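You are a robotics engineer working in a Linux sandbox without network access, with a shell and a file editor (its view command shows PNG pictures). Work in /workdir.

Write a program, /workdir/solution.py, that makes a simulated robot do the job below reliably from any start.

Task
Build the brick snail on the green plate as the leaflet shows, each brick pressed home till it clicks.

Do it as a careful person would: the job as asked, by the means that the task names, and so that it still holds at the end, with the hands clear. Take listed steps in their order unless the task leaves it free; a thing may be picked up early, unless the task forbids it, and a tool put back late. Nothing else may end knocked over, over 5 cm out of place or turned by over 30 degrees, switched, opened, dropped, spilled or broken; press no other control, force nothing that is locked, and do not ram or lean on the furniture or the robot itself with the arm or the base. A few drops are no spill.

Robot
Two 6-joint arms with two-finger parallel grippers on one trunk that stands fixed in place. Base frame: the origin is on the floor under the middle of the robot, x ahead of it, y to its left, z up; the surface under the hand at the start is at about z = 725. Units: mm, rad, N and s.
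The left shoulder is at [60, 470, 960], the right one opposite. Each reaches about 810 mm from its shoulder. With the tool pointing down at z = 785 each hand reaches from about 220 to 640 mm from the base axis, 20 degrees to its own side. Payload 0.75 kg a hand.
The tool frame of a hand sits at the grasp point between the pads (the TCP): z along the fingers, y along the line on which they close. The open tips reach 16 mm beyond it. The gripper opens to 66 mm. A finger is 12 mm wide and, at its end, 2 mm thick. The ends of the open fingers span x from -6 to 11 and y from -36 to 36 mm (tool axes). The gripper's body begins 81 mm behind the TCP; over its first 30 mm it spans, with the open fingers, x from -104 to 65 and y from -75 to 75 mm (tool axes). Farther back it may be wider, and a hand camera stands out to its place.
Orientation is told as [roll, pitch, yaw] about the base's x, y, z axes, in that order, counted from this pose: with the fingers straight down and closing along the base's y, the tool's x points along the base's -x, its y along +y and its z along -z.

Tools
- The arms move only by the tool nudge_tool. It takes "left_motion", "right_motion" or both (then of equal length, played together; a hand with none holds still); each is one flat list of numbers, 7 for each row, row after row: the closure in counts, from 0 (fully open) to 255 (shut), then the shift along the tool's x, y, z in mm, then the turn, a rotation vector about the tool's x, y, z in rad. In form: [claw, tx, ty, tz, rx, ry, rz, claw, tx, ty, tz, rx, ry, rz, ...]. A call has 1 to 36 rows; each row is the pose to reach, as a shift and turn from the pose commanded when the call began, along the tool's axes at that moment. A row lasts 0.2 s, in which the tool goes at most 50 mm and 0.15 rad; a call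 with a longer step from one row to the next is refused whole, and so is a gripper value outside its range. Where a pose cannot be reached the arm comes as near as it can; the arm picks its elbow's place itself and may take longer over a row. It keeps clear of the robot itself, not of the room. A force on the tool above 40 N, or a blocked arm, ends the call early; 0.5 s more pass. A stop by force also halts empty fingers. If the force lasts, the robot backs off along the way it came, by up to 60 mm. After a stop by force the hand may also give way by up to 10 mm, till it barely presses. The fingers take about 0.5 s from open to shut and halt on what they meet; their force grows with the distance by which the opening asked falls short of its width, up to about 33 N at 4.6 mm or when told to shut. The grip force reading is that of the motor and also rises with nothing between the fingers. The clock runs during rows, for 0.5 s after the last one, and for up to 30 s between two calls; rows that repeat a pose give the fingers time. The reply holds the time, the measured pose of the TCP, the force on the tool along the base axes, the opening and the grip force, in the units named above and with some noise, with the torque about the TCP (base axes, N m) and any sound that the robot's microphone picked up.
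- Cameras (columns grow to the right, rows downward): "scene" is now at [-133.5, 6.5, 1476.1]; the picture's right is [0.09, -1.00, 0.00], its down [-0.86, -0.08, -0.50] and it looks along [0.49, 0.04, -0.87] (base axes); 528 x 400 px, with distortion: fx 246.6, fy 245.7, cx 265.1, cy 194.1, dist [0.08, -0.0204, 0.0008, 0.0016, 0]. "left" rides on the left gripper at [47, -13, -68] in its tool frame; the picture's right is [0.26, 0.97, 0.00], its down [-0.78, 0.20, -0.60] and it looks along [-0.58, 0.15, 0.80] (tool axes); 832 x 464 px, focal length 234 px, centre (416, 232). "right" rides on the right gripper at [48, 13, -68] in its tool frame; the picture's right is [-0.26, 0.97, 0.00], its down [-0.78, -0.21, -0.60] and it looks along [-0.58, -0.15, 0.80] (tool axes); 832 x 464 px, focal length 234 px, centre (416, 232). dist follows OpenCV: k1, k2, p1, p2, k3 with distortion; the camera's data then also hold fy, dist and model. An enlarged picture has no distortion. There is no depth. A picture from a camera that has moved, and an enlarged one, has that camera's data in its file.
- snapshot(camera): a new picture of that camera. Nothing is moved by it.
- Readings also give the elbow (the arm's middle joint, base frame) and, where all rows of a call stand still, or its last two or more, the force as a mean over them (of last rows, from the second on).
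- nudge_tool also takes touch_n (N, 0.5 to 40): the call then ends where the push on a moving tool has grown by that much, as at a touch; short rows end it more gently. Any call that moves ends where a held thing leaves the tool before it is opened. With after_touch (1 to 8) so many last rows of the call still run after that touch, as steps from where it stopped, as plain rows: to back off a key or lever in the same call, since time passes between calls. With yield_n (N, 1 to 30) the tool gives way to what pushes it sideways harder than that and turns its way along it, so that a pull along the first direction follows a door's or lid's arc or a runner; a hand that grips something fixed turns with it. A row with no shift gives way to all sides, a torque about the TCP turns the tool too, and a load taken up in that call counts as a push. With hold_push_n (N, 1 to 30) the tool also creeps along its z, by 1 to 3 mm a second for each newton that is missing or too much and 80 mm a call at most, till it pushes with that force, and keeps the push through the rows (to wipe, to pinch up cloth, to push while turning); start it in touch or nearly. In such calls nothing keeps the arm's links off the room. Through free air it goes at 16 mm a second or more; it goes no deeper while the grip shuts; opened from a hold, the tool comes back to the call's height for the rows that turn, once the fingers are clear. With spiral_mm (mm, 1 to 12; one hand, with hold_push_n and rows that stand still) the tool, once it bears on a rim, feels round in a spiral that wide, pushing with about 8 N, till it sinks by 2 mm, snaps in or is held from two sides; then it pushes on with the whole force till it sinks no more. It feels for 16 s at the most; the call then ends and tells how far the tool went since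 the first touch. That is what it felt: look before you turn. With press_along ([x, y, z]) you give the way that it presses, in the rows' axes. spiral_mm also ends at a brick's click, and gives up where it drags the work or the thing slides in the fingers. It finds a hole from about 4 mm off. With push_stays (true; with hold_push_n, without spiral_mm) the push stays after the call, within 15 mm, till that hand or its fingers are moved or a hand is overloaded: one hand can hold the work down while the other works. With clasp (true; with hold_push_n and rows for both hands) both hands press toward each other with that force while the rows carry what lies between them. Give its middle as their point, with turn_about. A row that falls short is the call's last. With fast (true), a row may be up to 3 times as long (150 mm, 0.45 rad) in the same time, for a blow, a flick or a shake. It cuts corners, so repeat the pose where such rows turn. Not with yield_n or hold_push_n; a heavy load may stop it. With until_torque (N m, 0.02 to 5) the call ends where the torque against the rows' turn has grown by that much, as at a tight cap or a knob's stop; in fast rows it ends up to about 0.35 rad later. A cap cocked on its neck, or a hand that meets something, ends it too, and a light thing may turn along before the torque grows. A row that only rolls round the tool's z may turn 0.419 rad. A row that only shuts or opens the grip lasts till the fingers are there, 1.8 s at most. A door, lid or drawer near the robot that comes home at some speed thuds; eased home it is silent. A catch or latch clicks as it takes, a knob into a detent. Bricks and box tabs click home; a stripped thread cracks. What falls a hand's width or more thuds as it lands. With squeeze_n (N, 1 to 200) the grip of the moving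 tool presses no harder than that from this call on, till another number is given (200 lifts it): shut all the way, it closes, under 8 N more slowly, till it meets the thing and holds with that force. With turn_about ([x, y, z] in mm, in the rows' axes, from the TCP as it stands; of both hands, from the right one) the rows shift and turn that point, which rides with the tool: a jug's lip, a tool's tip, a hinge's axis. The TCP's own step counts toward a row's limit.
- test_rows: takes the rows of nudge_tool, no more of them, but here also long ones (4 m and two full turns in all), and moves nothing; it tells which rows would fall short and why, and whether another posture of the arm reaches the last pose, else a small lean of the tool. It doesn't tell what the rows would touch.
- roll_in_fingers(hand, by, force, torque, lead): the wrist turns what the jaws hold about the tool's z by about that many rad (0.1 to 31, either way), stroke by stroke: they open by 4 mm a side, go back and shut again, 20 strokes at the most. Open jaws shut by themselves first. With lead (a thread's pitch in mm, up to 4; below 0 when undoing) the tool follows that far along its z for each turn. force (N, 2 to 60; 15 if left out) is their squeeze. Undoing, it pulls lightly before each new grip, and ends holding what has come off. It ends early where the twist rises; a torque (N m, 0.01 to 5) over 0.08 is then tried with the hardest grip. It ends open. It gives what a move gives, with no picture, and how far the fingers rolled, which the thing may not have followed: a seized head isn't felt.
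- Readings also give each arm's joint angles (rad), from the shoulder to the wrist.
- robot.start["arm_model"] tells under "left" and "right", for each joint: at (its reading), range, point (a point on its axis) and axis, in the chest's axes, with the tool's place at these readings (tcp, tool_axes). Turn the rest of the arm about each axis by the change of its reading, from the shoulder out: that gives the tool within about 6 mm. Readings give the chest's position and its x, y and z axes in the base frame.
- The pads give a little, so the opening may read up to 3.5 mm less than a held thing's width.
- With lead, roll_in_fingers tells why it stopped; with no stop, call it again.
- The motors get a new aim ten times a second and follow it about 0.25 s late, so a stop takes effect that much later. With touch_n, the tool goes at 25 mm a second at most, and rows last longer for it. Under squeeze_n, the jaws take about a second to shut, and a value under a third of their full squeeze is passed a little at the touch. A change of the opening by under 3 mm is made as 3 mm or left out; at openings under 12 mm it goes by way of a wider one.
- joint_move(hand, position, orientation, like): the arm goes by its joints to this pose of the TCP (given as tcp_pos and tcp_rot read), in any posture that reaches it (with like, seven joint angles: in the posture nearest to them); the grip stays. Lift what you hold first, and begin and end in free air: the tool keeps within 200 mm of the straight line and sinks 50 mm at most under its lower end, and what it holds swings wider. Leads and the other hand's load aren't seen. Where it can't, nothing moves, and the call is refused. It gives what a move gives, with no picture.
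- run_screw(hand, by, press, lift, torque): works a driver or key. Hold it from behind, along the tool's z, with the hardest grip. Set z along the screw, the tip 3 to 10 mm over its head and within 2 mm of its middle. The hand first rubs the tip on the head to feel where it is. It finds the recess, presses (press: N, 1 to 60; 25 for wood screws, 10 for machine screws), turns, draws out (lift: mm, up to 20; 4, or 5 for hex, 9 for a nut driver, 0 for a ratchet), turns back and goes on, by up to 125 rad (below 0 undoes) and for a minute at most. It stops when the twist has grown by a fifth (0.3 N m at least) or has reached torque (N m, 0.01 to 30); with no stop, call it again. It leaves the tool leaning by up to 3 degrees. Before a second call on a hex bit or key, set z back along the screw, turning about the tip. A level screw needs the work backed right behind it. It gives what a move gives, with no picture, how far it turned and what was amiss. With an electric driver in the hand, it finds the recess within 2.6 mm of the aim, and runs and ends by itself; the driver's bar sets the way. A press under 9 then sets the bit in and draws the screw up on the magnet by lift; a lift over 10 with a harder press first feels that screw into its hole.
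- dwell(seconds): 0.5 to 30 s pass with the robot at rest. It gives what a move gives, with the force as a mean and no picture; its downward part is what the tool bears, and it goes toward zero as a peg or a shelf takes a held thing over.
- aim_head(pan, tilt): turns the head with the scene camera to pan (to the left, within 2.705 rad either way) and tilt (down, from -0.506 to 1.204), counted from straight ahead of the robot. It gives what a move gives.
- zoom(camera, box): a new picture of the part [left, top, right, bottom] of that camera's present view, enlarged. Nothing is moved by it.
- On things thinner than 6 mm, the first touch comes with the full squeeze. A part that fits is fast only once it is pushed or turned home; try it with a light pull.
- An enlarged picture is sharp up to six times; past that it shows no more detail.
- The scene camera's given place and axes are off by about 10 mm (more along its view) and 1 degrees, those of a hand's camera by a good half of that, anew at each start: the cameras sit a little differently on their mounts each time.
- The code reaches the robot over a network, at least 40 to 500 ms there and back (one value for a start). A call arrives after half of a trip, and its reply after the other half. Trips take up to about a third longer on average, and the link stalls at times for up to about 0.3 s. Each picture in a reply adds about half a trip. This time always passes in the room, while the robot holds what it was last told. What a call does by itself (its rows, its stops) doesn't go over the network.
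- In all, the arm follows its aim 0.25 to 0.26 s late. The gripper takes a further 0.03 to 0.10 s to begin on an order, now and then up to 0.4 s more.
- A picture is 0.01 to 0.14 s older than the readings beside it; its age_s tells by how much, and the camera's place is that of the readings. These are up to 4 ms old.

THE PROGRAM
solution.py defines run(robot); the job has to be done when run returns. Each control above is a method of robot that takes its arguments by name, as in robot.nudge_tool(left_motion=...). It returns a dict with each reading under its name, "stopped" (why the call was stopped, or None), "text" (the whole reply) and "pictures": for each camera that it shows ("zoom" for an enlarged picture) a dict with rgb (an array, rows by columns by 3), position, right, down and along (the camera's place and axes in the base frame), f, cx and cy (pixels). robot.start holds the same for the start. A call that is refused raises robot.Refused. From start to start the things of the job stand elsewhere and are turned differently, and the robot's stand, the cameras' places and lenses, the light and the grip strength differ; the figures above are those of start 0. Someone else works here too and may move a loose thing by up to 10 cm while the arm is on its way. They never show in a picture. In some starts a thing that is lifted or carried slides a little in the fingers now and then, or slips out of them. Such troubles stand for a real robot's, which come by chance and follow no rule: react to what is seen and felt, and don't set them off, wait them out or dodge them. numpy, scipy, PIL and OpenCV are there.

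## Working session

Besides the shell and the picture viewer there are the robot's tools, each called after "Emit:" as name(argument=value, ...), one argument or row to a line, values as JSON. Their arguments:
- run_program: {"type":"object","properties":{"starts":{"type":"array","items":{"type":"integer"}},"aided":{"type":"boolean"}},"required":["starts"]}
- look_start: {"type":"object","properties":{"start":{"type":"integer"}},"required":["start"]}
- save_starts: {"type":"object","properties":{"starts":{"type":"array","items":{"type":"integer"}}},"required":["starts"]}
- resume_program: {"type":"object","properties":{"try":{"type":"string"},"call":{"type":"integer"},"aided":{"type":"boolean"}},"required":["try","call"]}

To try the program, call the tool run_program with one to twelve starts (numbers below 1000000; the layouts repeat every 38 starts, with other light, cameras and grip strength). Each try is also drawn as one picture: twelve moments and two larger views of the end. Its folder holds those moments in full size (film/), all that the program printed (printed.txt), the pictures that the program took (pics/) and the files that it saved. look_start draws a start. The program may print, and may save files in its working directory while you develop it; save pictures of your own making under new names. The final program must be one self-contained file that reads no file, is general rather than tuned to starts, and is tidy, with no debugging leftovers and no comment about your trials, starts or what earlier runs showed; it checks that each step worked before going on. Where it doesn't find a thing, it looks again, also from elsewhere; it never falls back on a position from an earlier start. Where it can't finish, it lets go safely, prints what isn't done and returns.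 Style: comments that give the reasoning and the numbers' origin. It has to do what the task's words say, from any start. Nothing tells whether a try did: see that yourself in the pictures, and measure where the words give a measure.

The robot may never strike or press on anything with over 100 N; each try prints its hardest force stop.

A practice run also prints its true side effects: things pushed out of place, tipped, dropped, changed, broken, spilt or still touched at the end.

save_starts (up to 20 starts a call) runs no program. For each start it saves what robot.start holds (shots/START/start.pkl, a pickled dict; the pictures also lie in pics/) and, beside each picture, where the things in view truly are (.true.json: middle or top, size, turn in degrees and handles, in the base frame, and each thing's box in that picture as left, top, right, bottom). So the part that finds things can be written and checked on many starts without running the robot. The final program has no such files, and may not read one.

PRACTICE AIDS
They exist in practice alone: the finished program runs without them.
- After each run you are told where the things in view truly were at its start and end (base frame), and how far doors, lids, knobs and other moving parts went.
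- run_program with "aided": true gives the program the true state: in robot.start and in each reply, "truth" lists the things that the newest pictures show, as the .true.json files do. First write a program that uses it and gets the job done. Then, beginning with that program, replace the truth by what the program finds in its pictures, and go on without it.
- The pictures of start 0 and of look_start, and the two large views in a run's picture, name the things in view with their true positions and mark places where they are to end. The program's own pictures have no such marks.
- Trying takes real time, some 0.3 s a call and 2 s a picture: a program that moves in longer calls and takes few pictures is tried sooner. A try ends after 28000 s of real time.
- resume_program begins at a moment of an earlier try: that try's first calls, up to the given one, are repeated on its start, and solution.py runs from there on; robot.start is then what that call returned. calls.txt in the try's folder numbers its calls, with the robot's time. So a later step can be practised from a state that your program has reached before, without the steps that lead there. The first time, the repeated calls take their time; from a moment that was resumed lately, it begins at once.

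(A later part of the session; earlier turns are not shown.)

```bash
cd /workdir && wc -l src/*.py && cat src/a_geometry.py
```

```text
  267 src/a_geometry.py
  386 src/b_vision.py
  233 src/c_arm.py
  753 src/d_builder.py
 1639 total
"""Build the brick snail of the leaflet on the green plate.

The scene camera finds the plate, the trays and the loose bricks. Each brick is then fetched and set under the eye
of the hand's own camera: models of the held brick and of the snail so far are fitted to the same picture, which
gives their offset to about 0.1 mm whatever the arm's readings are worth. Poses are 4x4 matrices; mm, rad and N.
"""
from collections import namedtuple
from contextlib import contextmanager, suppress
from copy import copy
from itertools import product

import cv2
import numpy as np
from scipy.optimize import least_squares
from scipy.spatial import ConvexHull
from scipy.spatial.transform import Rotation

cv2.setNumThreads(1)

# The bricks are the usual toy bricks at twice the size. GAP is the play that each side leaves to its neighbour.
PITCH, BRICK_H, PLATE_H, GAP = 16.0, 19.2, 6.4, 0.2
STUD_H, STUD_R, STUD_HOLE, SLOPE_LIP, ROUND_R, TUBE_R, WALL = 4.2, 4.7, 2.9, 7.2, 7.7, 6.5, 2.4
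TABLE, TRAY_FLOOR, TRAY_RIM = 725.0, 730.0, 739.0
TIP = 16.0                                   # the fingertips lie this far beyond the TCP

# The leaflet's steps 2 to 8, brick by brick. x runs from the middle of the 10 x 6 plate toward the snail's head.
Step = namedtuple('Step', 'kind colour x y layer turn')
STEPS = [Step('long', 'yellow', -32, 0, 0, 0), Step('long', 'yellow', 32, 0, 0, 0),
         Step('long', 'red', -16, 0, 1, 0),
         Step('slope', 'orange', -32, 0, 2, np.pi), Step('slope', 'orange', 0, 0, 2, 0),
         Step('tile', 'red', -16, 0, 3, 0),
         Step('square', 'yellow', 48, 0, 1, 0),
         Step('square', 'yellow', 48, 0, 2, 0),
         Step('round', 'black', 56, -8, 3, 0), Step('round', 'black', 56, 8, 3, 0)]


class Trouble(Exception):
    """A step didn't work; the caller clears up, looks again and has another go."""


# ---------------------------------------------------------------- geometry

FINGERS_DOWN = np.diag([-1.0, 1, -1])
UP = np.array([0, 0, 1.0])


def frame(R=np.eye(3), p=(0, 0, 0)):
    T = np.eye(4)
    T[:3, :3], T[:3, 3] = R, p
    return T


def inv(T):
    return frame(T[:3, :3].T, -T[:3, :3].T @ T[:3, 3])


def rot(w):
    return cv2.Rodrigues(np.array(w, float))[0]


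def rotvec(R):
    return Rotation.from_matrix(R).as_rotvec()


def at(x=0, y=0, z=0, yaw=0):
    return frame(rot([0, 0, yaw]), (x, y, z))


def twist(x):
    return frame(rot(x[3:]), x[:3])


def untwist(T):
    return np.r_[T[:3, 3], rotvec(T[:3, :3])]


def apply(T, P):
    return np.asarray(P, float) @ T[:3, :3].T + T[:3, 3]


def raised(T, h):
    return at(z=h) @ T


def wrap(a):
    return (a + np.pi) % (2 * np.pi) - np.pi


def bearing(v):
    return np.arctan2(v[1], v[0])


def level(T, z):
    """The pose T laid flat at the height z."""
    return at(T[0, 3], T[1, 3], z, bearing(T[:, 0]))


def tilt_of(T):
    return np.arccos(np.clip(T[2, 2], -1, 1))


def upright(T):
    return tilt_of(T) < 0.14                 # a brick with one end on a tray's rim leans by more, 0.2 rad


def pointing_down(p, yaw):
    return frame(rot([0, 0, yaw]) @ FINGERS_DOWN, p)


def lean_and_yaw(T):
    """A tool's orientation as a lean (a level rotation vector) after a turn about the vertical."""
    axis = np.array([T[1, 2], -T[0, 2], 0.0])
    size = np.linalg.norm(axis)
    lean = axis * np.arctan2(size, -T[2, 2]) / max(size, 1e-9)
    return lean, bearing((rot(-lean) @ T[:3, :3] @ FINGERS_DOWN)[:, 0])


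def outside(box, half, P):
    """How far the points P lie outside a rectangle, seen from above; below zero inside it."""
    d = np.abs(apply(inv(box), P)[..., :2]) - half
    return np.linalg.norm(np.maximum(d, 0), axis=-1) + np.minimum(d.max(-1), 0)


# ---------------------------------------------------------------- models of the things

def circle(r, z, n, centre=(0, 0)):
    """Points, tangents and outward normals of a level circle."""
    a = (np.arange(n) + 0.5) * 2 * np.pi / n
    out = np.c_[np.cos(a), np.sin(a), np.zeros(n)]
    return out * r + [*centre, z], np.cross(UP, out), out


class Shape:
    """A convex body with studs, and points along the edges that a camera can see of it.

    tubes are the places along x of those in its hollow underside, which shows when a brick has fallen over."""

    def __init__(self, corners, studs=(), tubes=(), step=1.5, ring=16, radius=None):
        self.corners, self.studs, self.radius = np.array(corners, float), np.reshape(studs, (-1, 2)), radius
        self.half, self.top = self.corners[:, :2].max(0), self.corners[:, 2].max()
        self.planes = np.unique(ConvexHull(self.corners).equations.round(5) + 0.0, axis=0)
        self.hull = np.vstack([self.corners] + [circle(STUD_R, self.top + STUD_H, 8, centre)[0] for centre in self.studs])
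        rows = []

        def add(points, tangent, face1, face2, on_stud=0):
            columns = [np.broadcast_to(v, points.shape) for v in (points, tangent, face1, face2)]
            rows.append(np.c_[np.hstack(columns), np.full(len(points), on_stud)])

        if radius:
            add(*circle(radius, self.top, 40), UP)
            add(*circle(radius, 0, 40), -UP)
            add(*circle(STUD_R, 0, ring)[:2], -UP, -UP)
        else:
            on = np.abs(self.corners @ self.planes[:, :3].T + self.planes[:, 3]) < 0.01
            for i, j in zip(*np.triu_indices(len(self.planes), 1)):
                ends, faces = self.corners[on[:, i] & on[:, j]], self.planes[[i, j], :3]
                if len(ends) == 2:
                    d = ends[1] - ends[0]
                    n = max(2, int(np.linalg.norm(d) / step))
                    points = ends[0] + np.outer((np.arange(n) + 0.5) / n, d)
                    add(points, d / np.linalg.norm(d), *faces)
                    if len(tubes) and not ends[:, 2].any():
                        add(points[1:-1] - WALL * (faces.sum(0) + UP), d / np.linalg.norm(d), -UP, -UP)
        for x, r in product(tubes, (TUBE_R, STUD_R)):
            add(*circle(r, 0, ring, (x, 0))[:2], -UP, -UP)
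        for centre in self.studs:
            add(*circle(STUD_R, self.top + STUD_H, ring, centre), UP, 1)
            add(*circle(STUD_HOLE, self.top + STUD_H, ring * 3 // 4, centre)[:2], UP, UP, 1)
        self.rows = np.vstack(rows)

    def edges(self, eye):
        """Rows of (point, tangent, 1 if on a stud) that face the eye."""
        sight = eye - self.rows[:, :3]
        sight /= np.linalg.norm(sight, axis=1)[:, None]
        facing = np.maximum((sight * self.rows[:, 6:9]).sum(1), (sight * self.rows[:, 9:12]).sum(1)) > 0.03
        e = self.rows[facing][:, [0, 1, 2, 3, 4, 5, 12]]
        if self.radius and np.hypot(*eye[:2]) > 1.5 * self.radius:
            for side in (1, -1):                          # the two lines where the sight grazes a cylinder
                a = bearing(eye) + side * np.arccos(self.radius / np.hypot(*eye[:2]))
                e = np.r_[e, [[self.radius * np.cos(a), self.radius * np.sin(a), z, 0, 0, 1, 0]
                              for z in np.arange(1, self.top, 1.5)]]
        if eye[2] < self.top + STUD_H + 1:                # from the side or from below, the body may hide its studs
            return e[(e[:, 6] == 0) | ~self.hides(eye, e[:, :3], 0)]
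        if len(self.studs):                               # from above, studs hide bits of the top's far edges
            rim = np.flatnonzero((e[:, 6] == 0) & (e[:, 2] > self.top - 0.1))
            ray = (eye - e[rim, :3]) / (eye[2] - e[rim, 2:3])
            gaps = [np.linalg.norm((e[rim, :3] + ray * h)[:, None, :2] - self.studs, axis=2).min(1)
                    for h in (0.6 * STUD_H, STUD_H)]
            e = np.delete(e, rim[np.minimum(*gaps) < STUD_R + 0.3], axis=0)
        return e

    def hides(self, eye, P, grow):
        """Which of the points P lie in or behind the body, grown by so many mm."""
        normal, offset = self.planes[:, :3], self.planes[:, 3] - grow
        a, b = P @ normal.T + offset, eye @ normal.T + offset
        with np.errstate(divide='ignore', invalid='ignore'):
            t = a / (a - b)
        enter = np.where((a > 0) & (b <= 0), t, 0).max(1)
        leave = np.where((a <= 0) & (b > 0), t, 1).min(1)
        return (enter < leave - 1e-4) & ~((a > 0) & (b > 0)).any(1)


def block(nx, ny, height, studs=True, **detail):
    x, y = nx * PITCH / 2 - GAP, ny * PITCH / 2 - GAP
    grid = [((i - (nx - 1) / 2) * PITCH, (j - (ny - 1) / 2) * PITCH) for i in range(nx) for j in range(ny)]
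    return Shape(list(product((-x, x), (-y, y), (0, height))), grid if studs else (), **detail)


def slope_brick():
    e = PITCH - GAP
    side = [(-e, 0), (e, 0), (e, SLOPE_LIP), (0, BRICK_H), (-e, BRICK_H)]
    return Shape([(x, y, z) for x, z in side for y in (-e, e)], [(-8, -8), (-8, 8)], [0])


# A shape's frame sits in the middle of its underside. The slope falls toward its +x.
SHAPES = dict(plate=block(10, 6, PLATE_H, step=2.5, ring=12), long=block(4, 2, BRICK_H, tubes=[-PITCH, 0, PITCH]),
              square=block(2, 2, BRICK_H, tubes=[0]), tile=block(2, 2, PLATE_H, studs=False, tubes=[0]), slope=slope_brick(),
              round=Shape(np.r_[circle(ROUND_R, 0, 16)[0], circle(ROUND_R, BRICK_H - GAP, 16)[0]], [(0, 0)], radius=ROUND_R))
TURN_OF_SYMMETRY = dict(long=np.pi, square=np.pi / 2, tile=np.pi / 2, slope=2 * np.pi, round=np.pi / 8)
KINDS_OF = dict(yellow=('long', 'square'), red=('long', 'tile'), orange=('slope',), black=('round',))


def turns_of(kind, step):
    """The turns about its own axis, so far apart, in which a brick looks different."""
    return np.arange(0, 0.01 if kind == 'round' else TURN_OF_SYMMETRY[kind] - 0.01, step)


def alone(kind):
    return [(SHAPES[kind], np.eye(4))]


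def resting(kind, R):
    """The pose of a brick that is turned by R and has its lowest point on the plane z = 0, under its middle."""
    middle = R @ [0, 0, SHAPES[kind].top / 2]
    return frame(R, [-middle[0], -middle[1], -(SHAPES[kind].hull @ R[2]).min()])


def seat_of(step):
    return at(step.x, step.y, PLATE_H + step.layer * BRICK_H, step.turn)


class FingerOutline:
    """The three edges of a finger that its hand's camera sees against the table (tool axes, pad at y = 0)."""

    def __init__(self, side):
        line = np.array([(11, 15.1, -14), (4.8, 1.5, TIP), (4.8, 0, TIP), (-4.8, 0, TIP), (-15.7, 3.1, -14)])
        line, rows = line * [1, side, 1], []
        for a, b, first, last, n in ((0, 1, 0.3, 0.97, 24), (2, 3, 0.08, 0.92, 16), (3, 4, 0.03, 1, 24)):
            d = line[b] - line[a]
            rows += [[*(line[a] + t * d), *(d / np.linalg.norm(d)), 0] for t in np.linspace(first, last, n)]
        self.rows = np.array(rows)

    def edges(self, eye):
        return self.rows

    def hides(self, eye, P, grow):
        return np.zeros(len(P), bool)


def finger_bulk(side):
    tip = [(x, y, TIP) for x in (-4.8, 4.8) for y in (0, 1.5)]
    root = [(-26, 6, -42), (26, 6, -42), (17, 28, -42), (-17, 28, -42)]
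    return Shape(np.array(tip + root) * [1, side, 1])


FINGER_OUTLINE = {side: FingerOutline(side) for side in (1, -1)}
FINGER_BULK = {side: finger_bulk(side) for side in (1, -1)}
```

```bash
cd /workdir && sed -n 1,330p src/b_vision.py
```

```text
# ---------------------------------------------------------------- fitting models to pictures

# X is a model's pose in the camera, score the share of its visible edge that was found in the picture:
# 0.55 to 0.9 where it lies right, under 0.4 where it doesn't.
Fit = namedtuple('Fit', 'X score')
Brick = namedtuple('Brick', 'kind colour pose score')
GOOD_FIT, FAIR_FIT = 0.45, 0.4               # the second for the plate from afar, where blur costs its studs 0.15
SURE = 0.57                                  # more than a brick's model makes of shadows or of other bricks' edges


class View:
    """A picture with its camera. blockers are (shape, pose in the camera, margin) of things in the way."""

    def __init__(self, picture):
        self.rgb, self.f = picture['rgb'], picture['f']
        self.centre = np.array([picture['cx'], picture['cy']]) - 0.5
        U, _, V = np.linalg.svd(np.c_[picture['right'], picture['down'], picture['along']])
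        self.pose = frame(U @ V, picture['position'])
        self.size = np.array(self.rgb.shape[1::-1])
        self.tone = cv2.GaussianBlur(self.rgb.astype(np.float32), (0, 0), 0.8)
        self.blockers, self.balance = [], np.ones(3, np.float32)

    def project(self, P):
        return P[..., :2] / np.maximum(P[..., 2:], 1) * self.f + self.centre

    def free(self):
        """1 where no blocker stands in the picture."""
        mask = np.ones(self.rgb.shape[:2], np.uint8)
        for shape, X, _ in self.blockers:
            hull = cv2.convexHull(np.clip(self.project(apply(X, shape.corners)), -5000, 5000).astype(np.int32))
            cv2.fillConvexPoly(mask, hull, 0)
            cv2.polylines(mask, [hull], True, 0, 7)
        return mask

    def tint(self, colour):
        return tint(self.tone * self.balance, colour)


def table_balance(rgb):
    """Gains that take out a camera's cast and exposure: they bring the bare table to a standard beige."""
    c = rgb.reshape(-1, 3).astype(np.float32)
    warmth = (c[:, 0] - c[:, 2]) / (c[:, 0] + 10)
    wood = c[(warmth > 0.22) & (warmth < 0.55) & (c[:, 0] > c[:, 1]) & (c[:, 0] > np.percentile(c[:, 0], 40))]
    return np.float32([200, 162, 120]) / np.median(wood, axis=0) if len(wood) else np.ones(3, np.float32)


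def tint(c, colour):
    """How much each pixel of a balanced picture looks like that colour, 0 to 1.

    Glare adds white light, which leaves (g - b) / (r - b) alone when it is taken of the light, the squares of the
    values: 0.45 for yellow, 0.19 for orange, 0.02 for red. The table shares its hue with yellow, but has a
    saturation of only 0.38, and more only where it lies in deep shade."""
    r, g, b = c[..., 0], c[..., 1], c[..., 2]
    saturation, hue = (r - b) / (r + 10), (g * g - b * b) / np.maximum(r * r - b * b, 1)

    def ramp(v, low, high):
        return np.clip((v - low) / (high - low), 0, 1)

    return {'yellow': lambda: ramp(saturation, 0.5, 0.64) * ramp(hue, 0.26, 0.34) * ramp(r, 40, 80),
            'orange': lambda: ramp(saturation, 0.45, 0.6) * ramp(hue, 0.06, 0.1) * ramp(hue, 0.32, 0.26) * ramp(r, 50, 110),
            'red': lambda: ramp(saturation, 0.25, 0.45) * ramp(hue, 0.1, 0.06) * ramp(r, 25, 50),
            'black': lambda: ramp(c.max(-1), 75, 45) * ramp(r - b, 55, 35),
            'green': lambda: ramp((g - r) / (g + 20), 0, 0.1),
            'wood': lambda: ramp(saturation, 0.26, 0.32) * ramp(saturation, 0.56, 0.5) * ramp(hue, 0.2, 0.3) * ramp(r, 60, 90),
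            'pale': lambda: ramp(saturation, 0.28, 0.22) * ramp(r, 90, 110)}[colour]()


def visible(view, parts, X):
    """Rows of (point, tangent, on a stud, part's number) of the parts [(shape, pose)] that the view can see."""
    eye, rows = inv(X)[:3, 3], []
    for k, (shape, A) in enumerate(parts):
        e = shape.edges(apply(inv(A), eye))
        rows.append(np.c_[apply(A, e[:, :3]), e[:, 3:6] @ A[:3, :3].T, e[:, 6], np.full(len(e), k)])
    e = np.vstack(rows)
    P = apply(X, e[:, :3])
    uv = view.project(P)
    e = e[(P[:, 2] > 15) & (uv > 3).all(1) & (uv < view.size - 4).all(1)]
    for k, (shape, A) in enumerate(parts if len(parts) > 1 else ()):
        e = e[(e[:, 7] == k) | ~shape.hides(apply(inv(A), eye), apply(inv(A), e[:, :3]), -0.05)]
    for shape, Y, margin in view.blockers:
        e = e[~shape.hides(inv(Y)[:3, 3], apply(inv(Y) @ X, e[:, :3]), margin)]
    return e


def probe(view, e, X, reach):
    """Across each edge point: where the picture has edges (px), how clear they are, and how the pose moves the point."""
    P = apply(X, e[:, :3])
    uv = view.project(P)
    along = view.project(P + 0.1 * e[:, 3:6] @ X[:3, :3].T) - uv
    along /= np.linalg.norm(along, axis=1)[:, None] + 1e-9
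    across, steps = np.c_[-along[:, 1], along[:, 0]], np.arange(-reach - 2, reach + 3)
    profile = 0
    for side in (-1, 0, 1):
        grid = ((uv + side * along)[:, None] + across[:, None] * steps[:, None]).astype(np.float32)
        profile = profile + cv2.remap(view.tone, grid, None, cv2.INTER_LINEAR, borderMode=cv2.BORDER_REPLICATE) / 3
    slope = np.linalg.norm(profile[:, 2:] - profile[:, :-2], axis=2) / 2
    before, here, after = slope[:, :-2], slope[:, 1:-1], slope[:, 2:]
    where = steps[2:-2] + np.clip(0.5 * (before - after) / np.minimum(before - 2 * here + after, -1e-9), -0.5, 0.5)
    contrast = here / (profile[:, 2:-2].mean(2) + 30)      # relative, so that edges in shade count; grain gives 0.02
    clear = np.where((here >= before) & (here > after), contrast ** 2 / (contrast ** 2 + 0.04 ** 2), 0)
    pull = (np.c_[across, -(across * P[:, :2]).sum(1) / P[:, 2]] * (view.f / P[:, 2:])) @ X[:3, :3]
    return where, clear, np.c_[pull, np.cross(e[:, :3], pull)]


def fit(view, parts, X, sigma, spreads, prior=None, studs=True):
    """Pull a model onto the picture's edges, heeding those within ever smaller spreads (mm) of its own.

    sigma tells how far the pose may leave the prior, as a shift and a turn in the model's axes."""
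    prior, stiffness = X if prior is None else prior, np.diag(1 / np.square(sigma))
    for spread in spreads:
        e = visible(view, parts, X)
        e = e if studs else e[e[:, 6] == 0]
        if len(e) < 12:
            return Fit(X, 0.0)
        px = max(0.6, spread * view.f / np.median(apply(X, e[:, :3])[:, 2]))
        where, clear, J = probe(view, e, X, int(np.ceil(2.5 * px)) + 1)
        x, off = np.zeros(6), untwist(inv(prior) @ X)
        for _ in range(5):
            weight = clear * np.exp(-0.5 * ((where - (J @ x)[:, None]) / px) ** 2)
            total = weight.sum(1)
            trusted = J.T * total / (total + 0.15) / (4 * px) ** 2    # neighbouring points err together, hence the 4
            aim = (weight * where).sum(1) / (total + 1e-9)
            x = np.linalg.solve(trusted @ J + stiffness, trusted @ aim - stiffness @ off)
        X = X @ twist(x)
    return Fit(X, float(weight.max(1).mean()))


def search(view, parts, X, reach, yaws, colour=None, blur=1.2):
    """The best places, best first, for a model that is slid (mm) and turned in its own level plane.

    The picture is laid out on the plane of the first part's top, where sliding the model only shifts its pattern."""
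    corners, eye = apply(parts[0][1], parts[0][0].corners), inv(X)[:3, 3]
    top = corners[:, 2].max()
    if eye[2] < top + 10:
        return []
    radius = max(np.linalg.norm(apply(A, shape.corners)[:, :2], axis=1).max() for shape, A in parts)
    scale = float(np.clip(view.f / np.linalg.norm(eye), 0.8, 1.6 / blur))
    m = int((radius + 6 + min(25 * np.hypot(*eye[:2]) / (eye[2] - top), 60)) * scale)
    n = m + int(reach * scale)
    plane = np.array([[1 / scale, 0, -n / scale], [0, 1 / scale, -n / scale], [0, 0, top], [0, 0, 1]])
    to_picture = np.array([[view.f, 0, view.centre[0]], [0, view.f, view.centre[1]], [0, 0, 1]]) @ (X @ plane)[:3]

    def laid_out(image, border=cv2.BORDER_CONSTANT):
        return cv2.warpPerspective(image, to_picture, (2 * n + 1,) * 2, borderMode=border,
                                   flags=cv2.INTER_LINEAR | cv2.WARP_INVERSE_MAP)

    def onto_plane(P):
        return (eye + (P - eye) * ((top - eye[2]) / (P[:, 2:] - eye[2])))[:, :2] * scale + m

    # Edges are told by twice their angle, so that it doesn't matter which side is the brighter one.
    tone = cv2.GaussianBlur(np.log(laid_out(view.tone, cv2.BORDER_REPLICATE) + 30), (0, 0), 0.6)
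    free = cv2.erode(laid_out(view.free()), np.ones((3, 3), np.uint8)).astype(np.float32)
    gx, gy = (cv2.Sobel(tone, -1, *d, ksize=3, scale=1 / 8) for d in ((1, 0), (0, 1)))
    xx, yy, xy = (gx * gx).sum(2), (gy * gy).sum(2), (gx * gy).sum(2)
    field = np.dstack([xx - yy, 2 * xy]) * (free / (xx + yy + 0.04 ** 2))[..., None]
    field = cv2.GaussianBlur(field, (0, 0), 0.6 * blur * scale)
    coloured = None if colour is None else (2 * laid_out(view.tint(colour)) - 1) * free
    found = []
    for yaw in yaws:
        Z = at(yaw=yaw)
        e = visible(view, parts, X @ Z)
        if len(e) < 12:
            continue
        P = apply(Z, e[:, :3])
        uv = onto_plane(P)
        angle = 2 * bearing((onto_plane(P + 0.1 * e[:, 3:6] @ Z[:3, :3].T) - uv).T)
        column, row = np.clip(uv.round().astype(int), 0, 2 * m).T
        pattern = np.zeros((2 * m + 1, 2 * m + 1, 2), np.float32)
        np.add.at(pattern, (row, column), -np.c_[np.cos(angle), np.sin(angle)] / len(e))
        score = cv2.matchTemplate(field, pattern, cv2.TM_CCORR)
        if colour:                                   # the colour within the outline and none in 4 mm around it
            body = np.zeros(pattern.shape[:2], np.uint8)
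            cv2.fillConvexPoly(body, cv2.convexHull(onto_plane(apply(Z, corners)).round().astype(np.int32)), 1)
            rim = cv2.dilate(body, np.ones((2 * int(4 * scale) + 1,) * 2, np.uint8)) - body
            contrast = (body / body.sum() - rim / max(rim.sum(), 1)).astype(np.float32)
            score += 0.25 * cv2.matchTemplate(coloured, contrast, cv2.TM_CCORR)
        _, best, _, spot = cv2.minMaxLoc(score)
        found.append(Fit(X @ at(*(np.array(spot) - (n - m)) / scale, 0, yaw), best))
    return sorted(found, key=lambda f: -f.score)


def find_mount(view, stated, width):
    """Where a hand's camera truly sits in the tool's frame, from the outlines of its two fingers."""
    parts = [(FINGER_OUTLINE[side], at(y=side * width / 2)) for side in (1, -1)]
    tone, grey = view.tone, view.rgb.max(2).astype(np.float32)
    dark = 200 * np.clip(grey / np.percentile(grey, 75), 0.2, 0.65)     # first only black against not black
    view.tone, view.blockers = cv2.GaussianBlur(np.dstack([dark] * 3), (0, 0), 0.8), []
    rough = fit(view, parts, inv(stated), [15, 15, 15, 0.003, 0.003, 0.003], (8, 6, 4, 2, 1, 0.5, 0.3))
    view.tone = tone
    fine = fit(view, parts, rough.X, [15, 15, 15, 0.01, 0.01, 0.01], (0.4, 0.3, 0.3), prior=inv(stated))
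    return inv(fine.X), fine.score


def best_of(fits):
    return max(fits, key=lambda f: f.score, default=Fit(np.eye(4), 0.0))


def count_studs(view, parts, X):
    """The model moved to the right row of studs, and how many studs' worth of green the picture shows on it there.

    Edges match nearly as well a row or two further on, but then green is left outside the plate's outline, or warm
    colour (table, bricks) gets inside it. Glare and blocked spots count for neither; in doubt the model stays."""
    x, y = np.meshgrid(np.arange(-126, 127, 4.0), np.arange(-78, 79, 4.0))            # 16 samples to a stud
    P = np.c_[x.ravel(), y.ravel(), np.full(x.size, PLATE_H)]
    uv = view.project(apply(X, P)).round().astype(int)
    seen = (apply(X, P)[:, 2] > 15) & (uv >= 0).all(1) & (uv < view.size).all(1)
    P, (column, row), eye = P[seen], uv[seen].T, inv(X)[:3, 3]
    r, g, _ = (view.tone[row, column] * view.balance).T
    lead = (g - r) / (g + r + 20)                                                       # -0.1 for the table
    green = np.sign(lead) * np.clip((np.abs(lead) - 0.02) / 0.05, 0, 1) * view.free()[row, column] / 16

    def shown(move):
        bare = outside(move, SHAPES['plate'].half, P) < 0
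        for shape, A in parts[1:]:
            bare[bare] = ~shape.hides(apply(inv(move @ A), eye), apply(inv(move @ A), P[bare]), 0)
        return green[bare].sum()

    moves = [at(i * PITCH, j * PITCH) for i in range(-3, 4) for j in range(-2, 3)]
    move = max(moves, key=lambda move: shown(move) - 0.6 * np.abs(move[:2, 3]).sum() / PITCH)
    return X @ move, shown(move)


def find_snail(view, parts, X, reach, yaws):
    """Search for the plate with what is built on it. A fit to less than five studs' worth of green is worth less."""
    sigma, starts, fits = [10, 10, 10, 0.07, 0.07, 0.07], [X], []
    for rough in search(view, parts, X, reach, yaws, 'green', blur=1.5)[:2]:
        starts += [rough.X, fit(view, parts, rough.X, sigma, (4, 3, 2, 1), studs=False).X]
    for start in starts:
        found = fit(view, parts, start, sigma, (2, 1.5, 1, 1))
        for _ in range(2):
            counted, green = count_studs(view, parts, found.X)
            found = fit(view, parts, counted, sigma, (1, 0.5, 0.3, 0.3))
        fits.append(Fit(found.X, found.score * min(green / 5, 1)))
    return best_of(fits)


# ---------------------------------------------------------------- finding things on the table

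LOOSELY = [10, 10, 10, 0.15, 0.15, 0.15]      # sigma for a brick that may lie at any tilt
LARGEST_PATCH = 6000                          # mm^2: twice what a 2 x 4 brick covers in a slanting view


def disc(diameter):
    return cv2.getStructuringElement(cv2.MORPH_ELLIPSE, (diameter, diameter))


class Overhead:
    """Views laid out on a level plane at one pixel to the mm: columns along the base's x, rows along its y."""

    def __init__(self, views, low, high, z):
        self.views, self.low, self.z = views, np.array(low, float), z
        x, y = np.meshgrid(np.arange(low[0], high[0]), np.arange(low[1], high[1]))
        points = np.dstack([x, y, np.full(x.shape, z)])
        self.tone, self.seen = np.zeros(points.shape, np.float32), np.zeros(x.shape, np.uint8)
        self.source, inset = np.zeros(x.shape, int), np.zeros(x.shape)
        for k, view in enumerate(views):
            uv = view.project(apply(inv(view.pose), points)).astype(np.float32)
            margin = np.minimum(uv, view.size - 1 - uv).min(2)
            take = margin > inset
            self.tone[take] = (cv2.remap(view.tone, uv, None, cv2.INTER_LINEAR) * view.balance)[take]
            self.seen[take] = cv2.remap(view.free(), uv, None, cv2.INTER_NEAREST)[take]
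            self.source[take], inset[take] = k, margin[take]

    def mask(self, colour):
        tone = self.tone
        if colour in KINDS_OF:
            # Glare can bleach a brick to the table's beige. An island of colour in a grey tray is a brick all the
            # same, so there most of the white is taken out.
            warm = (tone[..., 0] - tone[..., 2] > 0.3 * (tone[..., 0] + 10)).astype(np.uint8)
            _, label, stats, _ = cv2.connectedComponentsWithStats(cv2.morphologyEx(warm, cv2.MORPH_OPEN, disc(7)))
            island = (stats[label, cv2.CC_STAT_AREA] < LARGEST_PATCH) & (colour != 'black')
            tone = tone - 0.6 * (island * tone.min(2))[..., None]
        return (tint(tone, colour) > 0.5).astype(np.uint8) * self.seen

    def patches(self, colour, least, most):
        """Outlines (base x, y) of the patches of a colour with an area within bounds, the largest first."""
        mask = self.mask(colour)
        if colour != 'black':                        # glare may leave only the studs coloured
            mask = cv2.morphologyEx(mask, cv2.MORPH_CLOSE, disc(9))
        mask = cv2.morphologyEx(mask, cv2.MORPH_OPEN, disc(9))             # lines of shade are thinner
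        outlines = cv2.findContours(mask, cv2.RETR_EXTERNAL, cv2.CHAIN_APPROX_NONE)[0]
        outlines = sorted((o for o in outlines if least < cv2.contourArea(o) < most), key=cv2.contourArea, reverse=True)
        return [(o[:, 0] + self.low).astype(np.float32) for o in outlines]

    def room(self, colour):
        """For each point, how far (mm) a surface of this colour stays bare around it."""
        bare = cv2.morphologyEx(self.mask(colour), cv2.MORPH_CLOSE, disc(3))
        return cv2.distanceTransform(bare, cv2.DIST_L2, 5)

    def view_of(self, p):
        column, row = np.clip(p[:2] - self.low, 0, np.array(self.seen.shape[::-1]) - 1).astype(int)
        return self.views[self.source[row, column]]


def rectangle(outline, z):
    """The pose of the smallest rectangle round an outline, its x along the longer side."""
    centre, size, angle = cv2.minAreaRect(outline)
    return at(*centre, z, np.radians(angle + 90 * (size[1] > size[0])))


def overlap(view, kind, X, outline, z):
    """Area of intersection over area of union, of a brick's silhouette and a patch laid out at the height z."""
    eye, P = view.pose[:3, 3], apply(view.pose @ X, SHAPES[kind].hull)
    silhouette = cv2.convexHull((eye + (P - eye) * (z - eye[2]) / (P[:, 2:] - eye[2]))[:, :2].astype(np.float32))
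    patch = cv2.convexHull(outline)
    both = cv2.intersectConvexConvex(silhouette, patch)[0]
    return both / (cv2.contourArea(silhouette) + cv2.contourArea(patch) - both)


def search_brick(view, kind, colour, pose, reach, yaws):
    """The two best poses in the camera for a brick that is slid on the level and turned about the vertical."""
    place = at(*pose[:3, 3])
    A = inv(place) @ pose
    return [Fit(f.X @ A, f.score) for f in search(view, [(SHAPES[kind], A)], inv(view.pose) @ place, reach, yaws, colour)[:2]]


def match_brick(view, kind, colour, pose, reach, yaws):
    """A brick of this kind near a pose: its pose in the camera and score."""
    sigma = [8, 8, 4, 0.02, 0.02, 0.1] if upright(pose) else LOOSELY
    return best_of(fit(view, alone(kind), rough.X, sigma, (1.5, 1, 0.7, 0.5, 0.3, 0.25))
                   for rough in search_brick(view, kind, colour, pose, reach, yaws))


def match_fallen(view, kind, colour, place):
    """The likeliest fits for a brick that leans or has fallen over. It is sought at eight tilts toward each side."""
    tilts = product(turns_of(kind, np.pi / 2), np.arange(1, 9) * np.pi / 8)
    poses = [place @ resting(kind, rot([tilt, 0, 0]) @ rot([0, 0, side])) for side, tilt in tilts]
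    view = copy(view)
    view.blockers = view.blockers[:2]            # only the fingers: it may lie on the snail
    rough = [f for pose in poses for f in search_brick(view, kind, colour, pose, 35, np.arange(48) * np.pi / 24)]
```

```bash
cd /workdir && sed -n 330,390p src/b_vision.py && cat src/c_arm.py
```

```text
    rough = [f for pose in poses for f in search_brick(view, kind, colour, pose, 35, np.arange(48) * np.pi / 24)]
    return [fit(view, alone(kind), f.X, LOOSELY, (2.5, 2, 1.5, 1, 0.7, 0.5, 0.3, 0.25))
            for f in sorted(rough, key=lambda f: -f.score)[:12]]


def seen_at(view, X):
    """A brick's pose in the base frame. One that stands upright is known to be level."""
    pose = view.pose @ X
    return level(pose, pose[2, 3]) if upright(pose) else pose


def plainly_seen(view, brick):
    """On the snail a model may fit the edges of the bricks under it, so it must show some of its own colour too."""
    corners = view.project(apply(inv(view.pose) @ brick.pose, SHAPES[brick.kind].corners)).astype(np.int32)
    body = cv2.fillConvexPoly(np.zeros(view.rgb.shape[:2], np.uint8), cv2.convexHull(corners), 1)
    return brick.score > SURE and cv2.mean(view.tint(brick.colour), body)[0] > 0.15


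def find_plate(above, parts, last):
    """The plate among the green patches, or None. Of its two ends, the head is that nearer to the last pose's."""
    found = []
    for outline in above.patches('green', 2000, 30000):
        box = rectangle(outline, TABLE)
        if last is not None and box[:3, 0] @ last[:3, 0] < 0:
            box = box @ at(yaw=np.pi)
        view = above.view_of(box[:3, 3])
        f = find_snail(view, parts, inv(view.pose) @ box, 20 if len(parts) == 1 else 45, np.radians([-4, 0, 4]))
        found.append((f.score, view.pose @ f.X))
    score, pose = max(found, key=lambda f: f[0], default=(0, None))
    return pose if score > FAIR_FIT else None


def explain(above, outline, colour, fallen):
    """The brick that explains a patch best, if any. If no upright one does so well, it may be a fallen one of that kind."""
    place, view = at(*outline.mean(0), (TABLE + TRAY_FLOOR) / 2), above.view_of(outline.mean(0))

    def guess(kind, f):
        return Brick(kind, colour, seen_at(view, f.X), (f.score + overlap(view, kind, f.X, outline, above.z)) / 2 if f.score else 0)

    best = best_of(guess(kind, match_brick(view, kind, colour, place, 22, turns_of(kind, np.pi / 24))) for kind in KINDS_OF[colour])
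    if fallen and best.score < 0.72:             # close by, an upright brick scores 0.75 or more
        fits = match_fallen(view, fallen, colour, place)
        best = best_of([best] + [guess(fallen, f._replace(score=f.score - 0.05)) for f in fits if f.score])
    return [best] * (best.score > 0)


def find_bricks(above, colours, plate, fallen=None, near=(0, 0)):
    """The bricks of these colours in the views. Near one point, a fallen one of some kind is looked for too."""
    printed = [cv2.convexHull(o) for o in above.patches('green', 500, np.inf)       # the leaflet's pictures
               if outside(plate, SHAPES['plate'].half, [*o.mean(0), TABLE]) > 30]
    found = []
    for colour in colours:
        for outline in above.patches(colour, 100, 900 if colour == 'black' else LARGEST_PATCH):
            centre = outline.mean(0)
            if all(cv2.pointPolygonTest(hull, centre.tolist(), True) < -3 for hull in printed):
                found += explain(above, outline, colour, np.linalg.norm(centre - near) < 60 and fallen)
    return found
# ---------------------------------------------------------------- the arms

JOINTS = [0, 1, 3, 4, 5, 6]                  # the third of the seven readings is no joint
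WRIST = 200.0                                # from the TCP back to the wrist's centre
REACH = 592.0                                # from shoulder to wrist: 606 with a straight elbow, which has no give left
OPEN = 65.8

# Friction and weight keep a joint off its command: these are reading minus command after a move up the joint's scale
# and after one down it. STIFFNESS (N mm / rad) is the torque that the readings show for each rad of that lag.
LAG = np.array([[-2, -6, -7, -5, -1, -1], [2.5, 36, 0, 0, 5, 3]]) * 1e-3
STIFFNESS = np.array([200, 235, 350, 50, 90, 15]) * 1e3
USUAL_OFFSET = np.array([0.025, 0.015, 0.025, 0.04, 0.04, 0.06])       # the tool lies 2 to 6 degrees off its readings

# A held brick, with its pose in the tool's frame: as last seen, and as last measured in an enlarged view.
Load = namedtuple('Load', 'kind colour pose measured')


class Arm:
    """One arm with its hand and camera. q is what the joints read, cmd what they are told, q + offset where they are."""

    def __init__(self, rig, name):
        self.rig, self.name, start = rig, name, rig.robot.start
        model, chest = start['arm_model'][name], frame(np.transpose(start['chest axes']), start['chest position'])
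        self.zero, self.points = np.array(model['at'])[JOINTS], apply(chest, model['point'])[JOINTS]
        self.axes = np.array(model['axis'])[JOINTS] @ chest[:3, :3].T
        self.axes /= np.linalg.norm(self.axes, axis=1)[:, None]
        self.tool = chest @ frame(Rotation.from_matrix(np.transpose(model['tool_axes'])).as_matrix(), model['tcp'])
        self.shoulder = self.points[1]
        self.offset, self.sights, self.failures = np.zeros(6), [], []
        self.claw, self.load, self.parked = 0, None, False
        self.read(start)
        self.cmd, self.balance = self.q, np.ones(3, np.float32)
        self.mount = self.stated_mount = inv(self.fk(self.q)) @ View(start['pictures'][name]).pose

    def read(self, reply):
        R = Rotation.from_euler('xyz', reply[self.name + '_tcp_rot']).as_matrix() @ FINGERS_DOWN
        self.q = self.ik(frame(R, reply[self.name + '_tcp_pos']), np.array(reply[self.name + '_joint angles'])[JOINTS])
        self.width, self.force = reply[self.name + '_gripper_width'], reply[self.name + '_wrist_force'][2]

    def chain(self, q):
        """The tool's pose and its Jacobian."""
        T, axes, points = np.eye(4), [], []
        for axis, point, angle in zip(self.axes, self.points, q - self.zero):
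            axes.append(T[:3, :3] @ axis)
            points.append(apply(T, point))
            R = rot(axis * angle)
            T = T @ frame(R, point - R @ point)
        T = T @ self.tool
        return T, np.c_[np.cross(axes, T[:3, 3] - points), axes].T

    def fk(self, q):
        return self.chain(q)[0]

    def ik(self, goal, q):
        weight = np.array([1, 1, 1, WRIST, WRIST, WRIST])
        for _ in range(40):
            T, J = self.chain(q)
            error, J = weight * np.r_[goal[:3, 3] - T[:3, 3], rotvec(goal[:3, :3] @ T[:3, :3].T)], weight[:, None] * J
            if np.linalg.norm(error) < 0.005:
                break
            step = np.linalg.solve(J.T @ J + np.eye(6), J.T @ error)
            q = q + step * min(1, 0.4 / np.abs(step).max())
        return q

    @property
    def pose(self):
        return self.fk(self.q + self.offset)

    def stretch(self, T):
        """From the shoulder to the wrist, with the tool at T."""
        return T[:3, 3] - WRIST * T[:3, 2] - self.shoulder

    def strain(self, T):
        """How awkward a pose is: 0 at ease, about 4 at the end of the reach or of the last joint's range."""
        stretch = self.stretch(T)
        reach, roll = np.linalg.norm(stretch), abs(wrap(lean_and_yaw(T)[1] - bearing(stretch)))
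        if not 200 < reach < REACH or roll > 2.75:               # the last joint ends at 3.05
            return np.inf
        return (max(reach - 540, 0) / 25) ** 2 + (max(roll - 2.15, 0) / 0.3) ** 2

    def within_reach(self, T):
        """The pose T, drawn level toward the shoulder if it lies too far out."""
        stretch = self.stretch(T)
        most = np.sqrt(max((REACH + 4) ** 2 - stretch[2] ** 2, 1))
        return at(*stretch[:2] * min(most / np.linalg.norm(stretch[:2]) - 1, 0)) @ T

    def line(self, A, B, step=40.0):
        """Poses on the straight way from A to B. The hand turns the way round that the last joint's range allows."""
        (lean_a, yaw_a), (lean_b, yaw_b) = lean_and_yaw(A), lean_and_yaw(B)
        yaw_a, yaw_b = (out + wrap(yaw - out) for yaw, out in ((yaw_a, bearing(self.stretch(A))), (yaw_b, bearing(self.stretch(B)))))
        way, turn = B[:3, 3] - A[:3, 3], np.hypot(yaw_b - yaw_a, np.linalg.norm(lean_b - lean_a))
        n = int(max(np.linalg.norm(way) / step, turn / 0.135)) + 1
        return [frame(rot(lean_a + (lean_b - lean_a) * t) @ rot([0, 0, yaw_a + (yaw_b - yaw_a) * t]) @ FINGERS_DOWN,
                      A[:3, 3] + way * t) for t in np.arange(1, n + 1) / n]

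    def rows(self, origin, aims):
        return [round(float(v), 6) for T in aims for v in (self.claw, *untwist(inv(origin) @ T))]

    def play(self, aims, pressing=False):
        """Command these poses in turn. Only a press may be stopped by force."""
        origin, queue = self.fk(self.cmd), []
        for a, b in zip([origin] + aims, aims):                   # a row may go 50 mm and 0.15 rad
            d = untwist(inv(a) @ b)
            n = int(max(np.linalg.norm(d[:3]) / 48, np.linalg.norm(d[3:]) / 0.145)) + 1
            queue += [a @ twist(d * i / n) for i in range(1, n + 1)]
        self.parked = False
        while queue:
            batch, queue = queue[:21], queue[21:]                 # 21 rows stay within half a turn
            reply = self.rig.call('nudge_tool', **{self.name + '_motion': self.rows(origin, batch)})
            if reply['stopped']:
                self.cmd = self.q
                if not pressing or 'force' not in reply['stopped']:
                    raise Trouble(reply['stopped'])
                break
            for origin in batch:
                self.cmd = self.ik(origin, self.cmd)
        if self.load and not self.holds():
            raise Trouble('the brick has left the fingers')

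    def go(self, *goals, step=40.0):
        """Move through free air by way of these poses, with each joint's lag made up for."""
        path = [T for A, B in zip((self.pose,) + goals, goals) for T in self.line(A, B, step)]
        path[-1:] = self.line(([self.pose] + path)[-2], path[-1], 20.0)        # ease off, or the joints overshoot
        self.cmd = self.q - np.clip(self.q - self.cmd, LAG[0] - 0.007, LAG[1] + 0.007)   # the robot may have given way
        q, cmd, aims = self.q, self.cmd, []
        for T in path:
            wanted = self.ik(self.within_reach(T), q + self.offset) - self.offset
            moves = np.abs(wanted - q) > 0.001
            cmd = np.where(moves, wanted - np.where(wanted > q, *LAG), cmd)
            q = np.where(moves, wanted, q)
            aims.append(self.fk(cmd))
        self.play(aims)

    def shift(self, way):
        """A short step without any turn, which the robot follows more exactly than one that turns."""
        here = self.q + self.offset
        there = self.fk(self.cmd + self.ik(at(*way) @ self.pose, here) - here)
        aim = self.fk(self.cmd)
        n = int(np.linalg.norm(way) / 4) + 1
        self.play([at(*(there[:3, 3] - aim[:3, 3]) * i / n) @ aim for i in range(1, n + 1)])

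    def push(self, force, point):
        """Bring the force read on the tool to this value, pressing straight down at a point.

        A command that simply lies lower would also push sideways, as the joints aren't equally soft, and drag the
        plate. So each joint is wound up by just the torque that it has to bear."""
        T, J = self.chain(self.q + self.offset)
        lever = (J[:3].T + np.cross(J[3:].T, point - T[:3, 3]))[:, 2]
        wind = -lever * (force - self.force) / STIFFNESS
        self.play([self.fk(self.cmd + wind * t) for t in (0.5, 1)], pressing=True)

    def grip(self, opening):
        claw = int(np.clip(round(255 * (1 - opening / OPEN)), 0, 255))
        if claw != self.claw:
            self.claw = claw
            self.play([self.fk(self.cmd)])

    def holds(self):
        return self.width > 4                                     # even a single stud is 9 mm wide

    def clear_of_body(self, T, spare):
        """Whether the robot would let the tool come down to T, with so many mm to spare toward its platform."""
        if T[0, 3] > 310 and T[2, 2] < -0.9:                      # the platform ends at about x = 160
            return True
        q, aims = self.q + self.offset, []
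        for pose in self.line(self.pose, raised(T, 90))[::-3][::-1] + [T, at(-spare, 0, -spare) @ T]:
            q = self.ik(self.within_reach(pose), q)
            aims.append(self.fk(q - self.offset))
        reply = self.rig.call('test_rows', **{self.name + '_motion': self.rows(self.fk(self.cmd), aims)})
        return 'fall short' not in reply['text']

    @contextmanager
    def attempt(self, T):
        try:
            yield
        except Trouble:
            self.failures.append(T)
            raise

    def doubt(self, T):
        """The cost of a pose like those at which this arm has failed before."""
        return 8 * sum(np.linalg.norm(untwist(inv(failed) @ T) / [30, 30, 30, 0.15, 0.15, 0.3]) < 1 for failed in self.failures)

    def look(self, centre=None, radius=None):
        """The hand camera's view, enlarged round a point if one is given."""
        box = None
        if centre is not None:
            picture = self.rig.robot.start['pictures'][self.name]
            middle, p = np.array([picture['cx'], picture['cy']]), apply(inv(self.pose @ self.mount), centre)
            half = middle * min(radius * picture['f'] / p[2] / middle[1], 1)
            spot = np.clip(p[:2] / p[2] * picture['f'] + middle, half, 2 * middle - half)
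            box = np.r_[spot - half, spot + half]
        view = self.rig.picture(self.name, box)
        self.q = self.ik(view.pose @ inv(self.stated_mount), self.q)
        view.pose, view.balance = self.pose @ self.mount, self.balance
        view.blockers = [(FINGER_BULK[side], inv(self.mount) @ at(y=side * self.width / 2), 1.5) for side in (1, -1)]
        return view

    def learn(self, X):
        """Correct the offsets that tilt and lift the tool by a sight of the plate, which lies flat on the table."""
        self.sights.append((self.q, self.mount @ X))

        def errors(middle):
            offset = np.r_[self.offset[0], middle, self.offset[5]]
            plates = np.array([self.fk(q + offset) @ Y for q, Y in self.sights[-5:]])
            return np.r_[plates[:, :2, 2].ravel() / 0.005, (plates[:, 2, 3] - TABLE) / 1.5, offset / USUAL_OFFSET]

        self.offset[1:5] = least_squares(errors, self.offset[1:5], x_scale=0.02).x


class Rig:
    """The robot: keeps both arms' readings up to date and counts the bricks that it has heard click home."""

    def __init__(self, robot):
        self.robot, self.home = robot, 0
        self.arms = [Arm(self, 'left'), Arm(self, 'right')]

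    def call(self, control, **arguments):
        try:
            reply = getattr(self.robot, control)(**arguments)
        except self.robot.Refused as refusal:
            raise Trouble(f'{control} was refused: {refusal}') from None
        if 'left_tcp_pos' in reply:
            for arm in self.arms:
                arm.read(reply)
        heard = ' '.join(line for line in reply['text'].splitlines() if line.startswith('heard'))
        self.home += heard.count('click') - heard.count('pop')    # a brick that is pried loose pops
        return reply

    def picture(self, camera, box=None):
        if box is None:
            return View(self.call('snapshot', camera=camera)['pictures'][camera])
        return View(self.call('zoom', camera=camera, box=[float(v) for v in box])['pictures']['zoom'])
```

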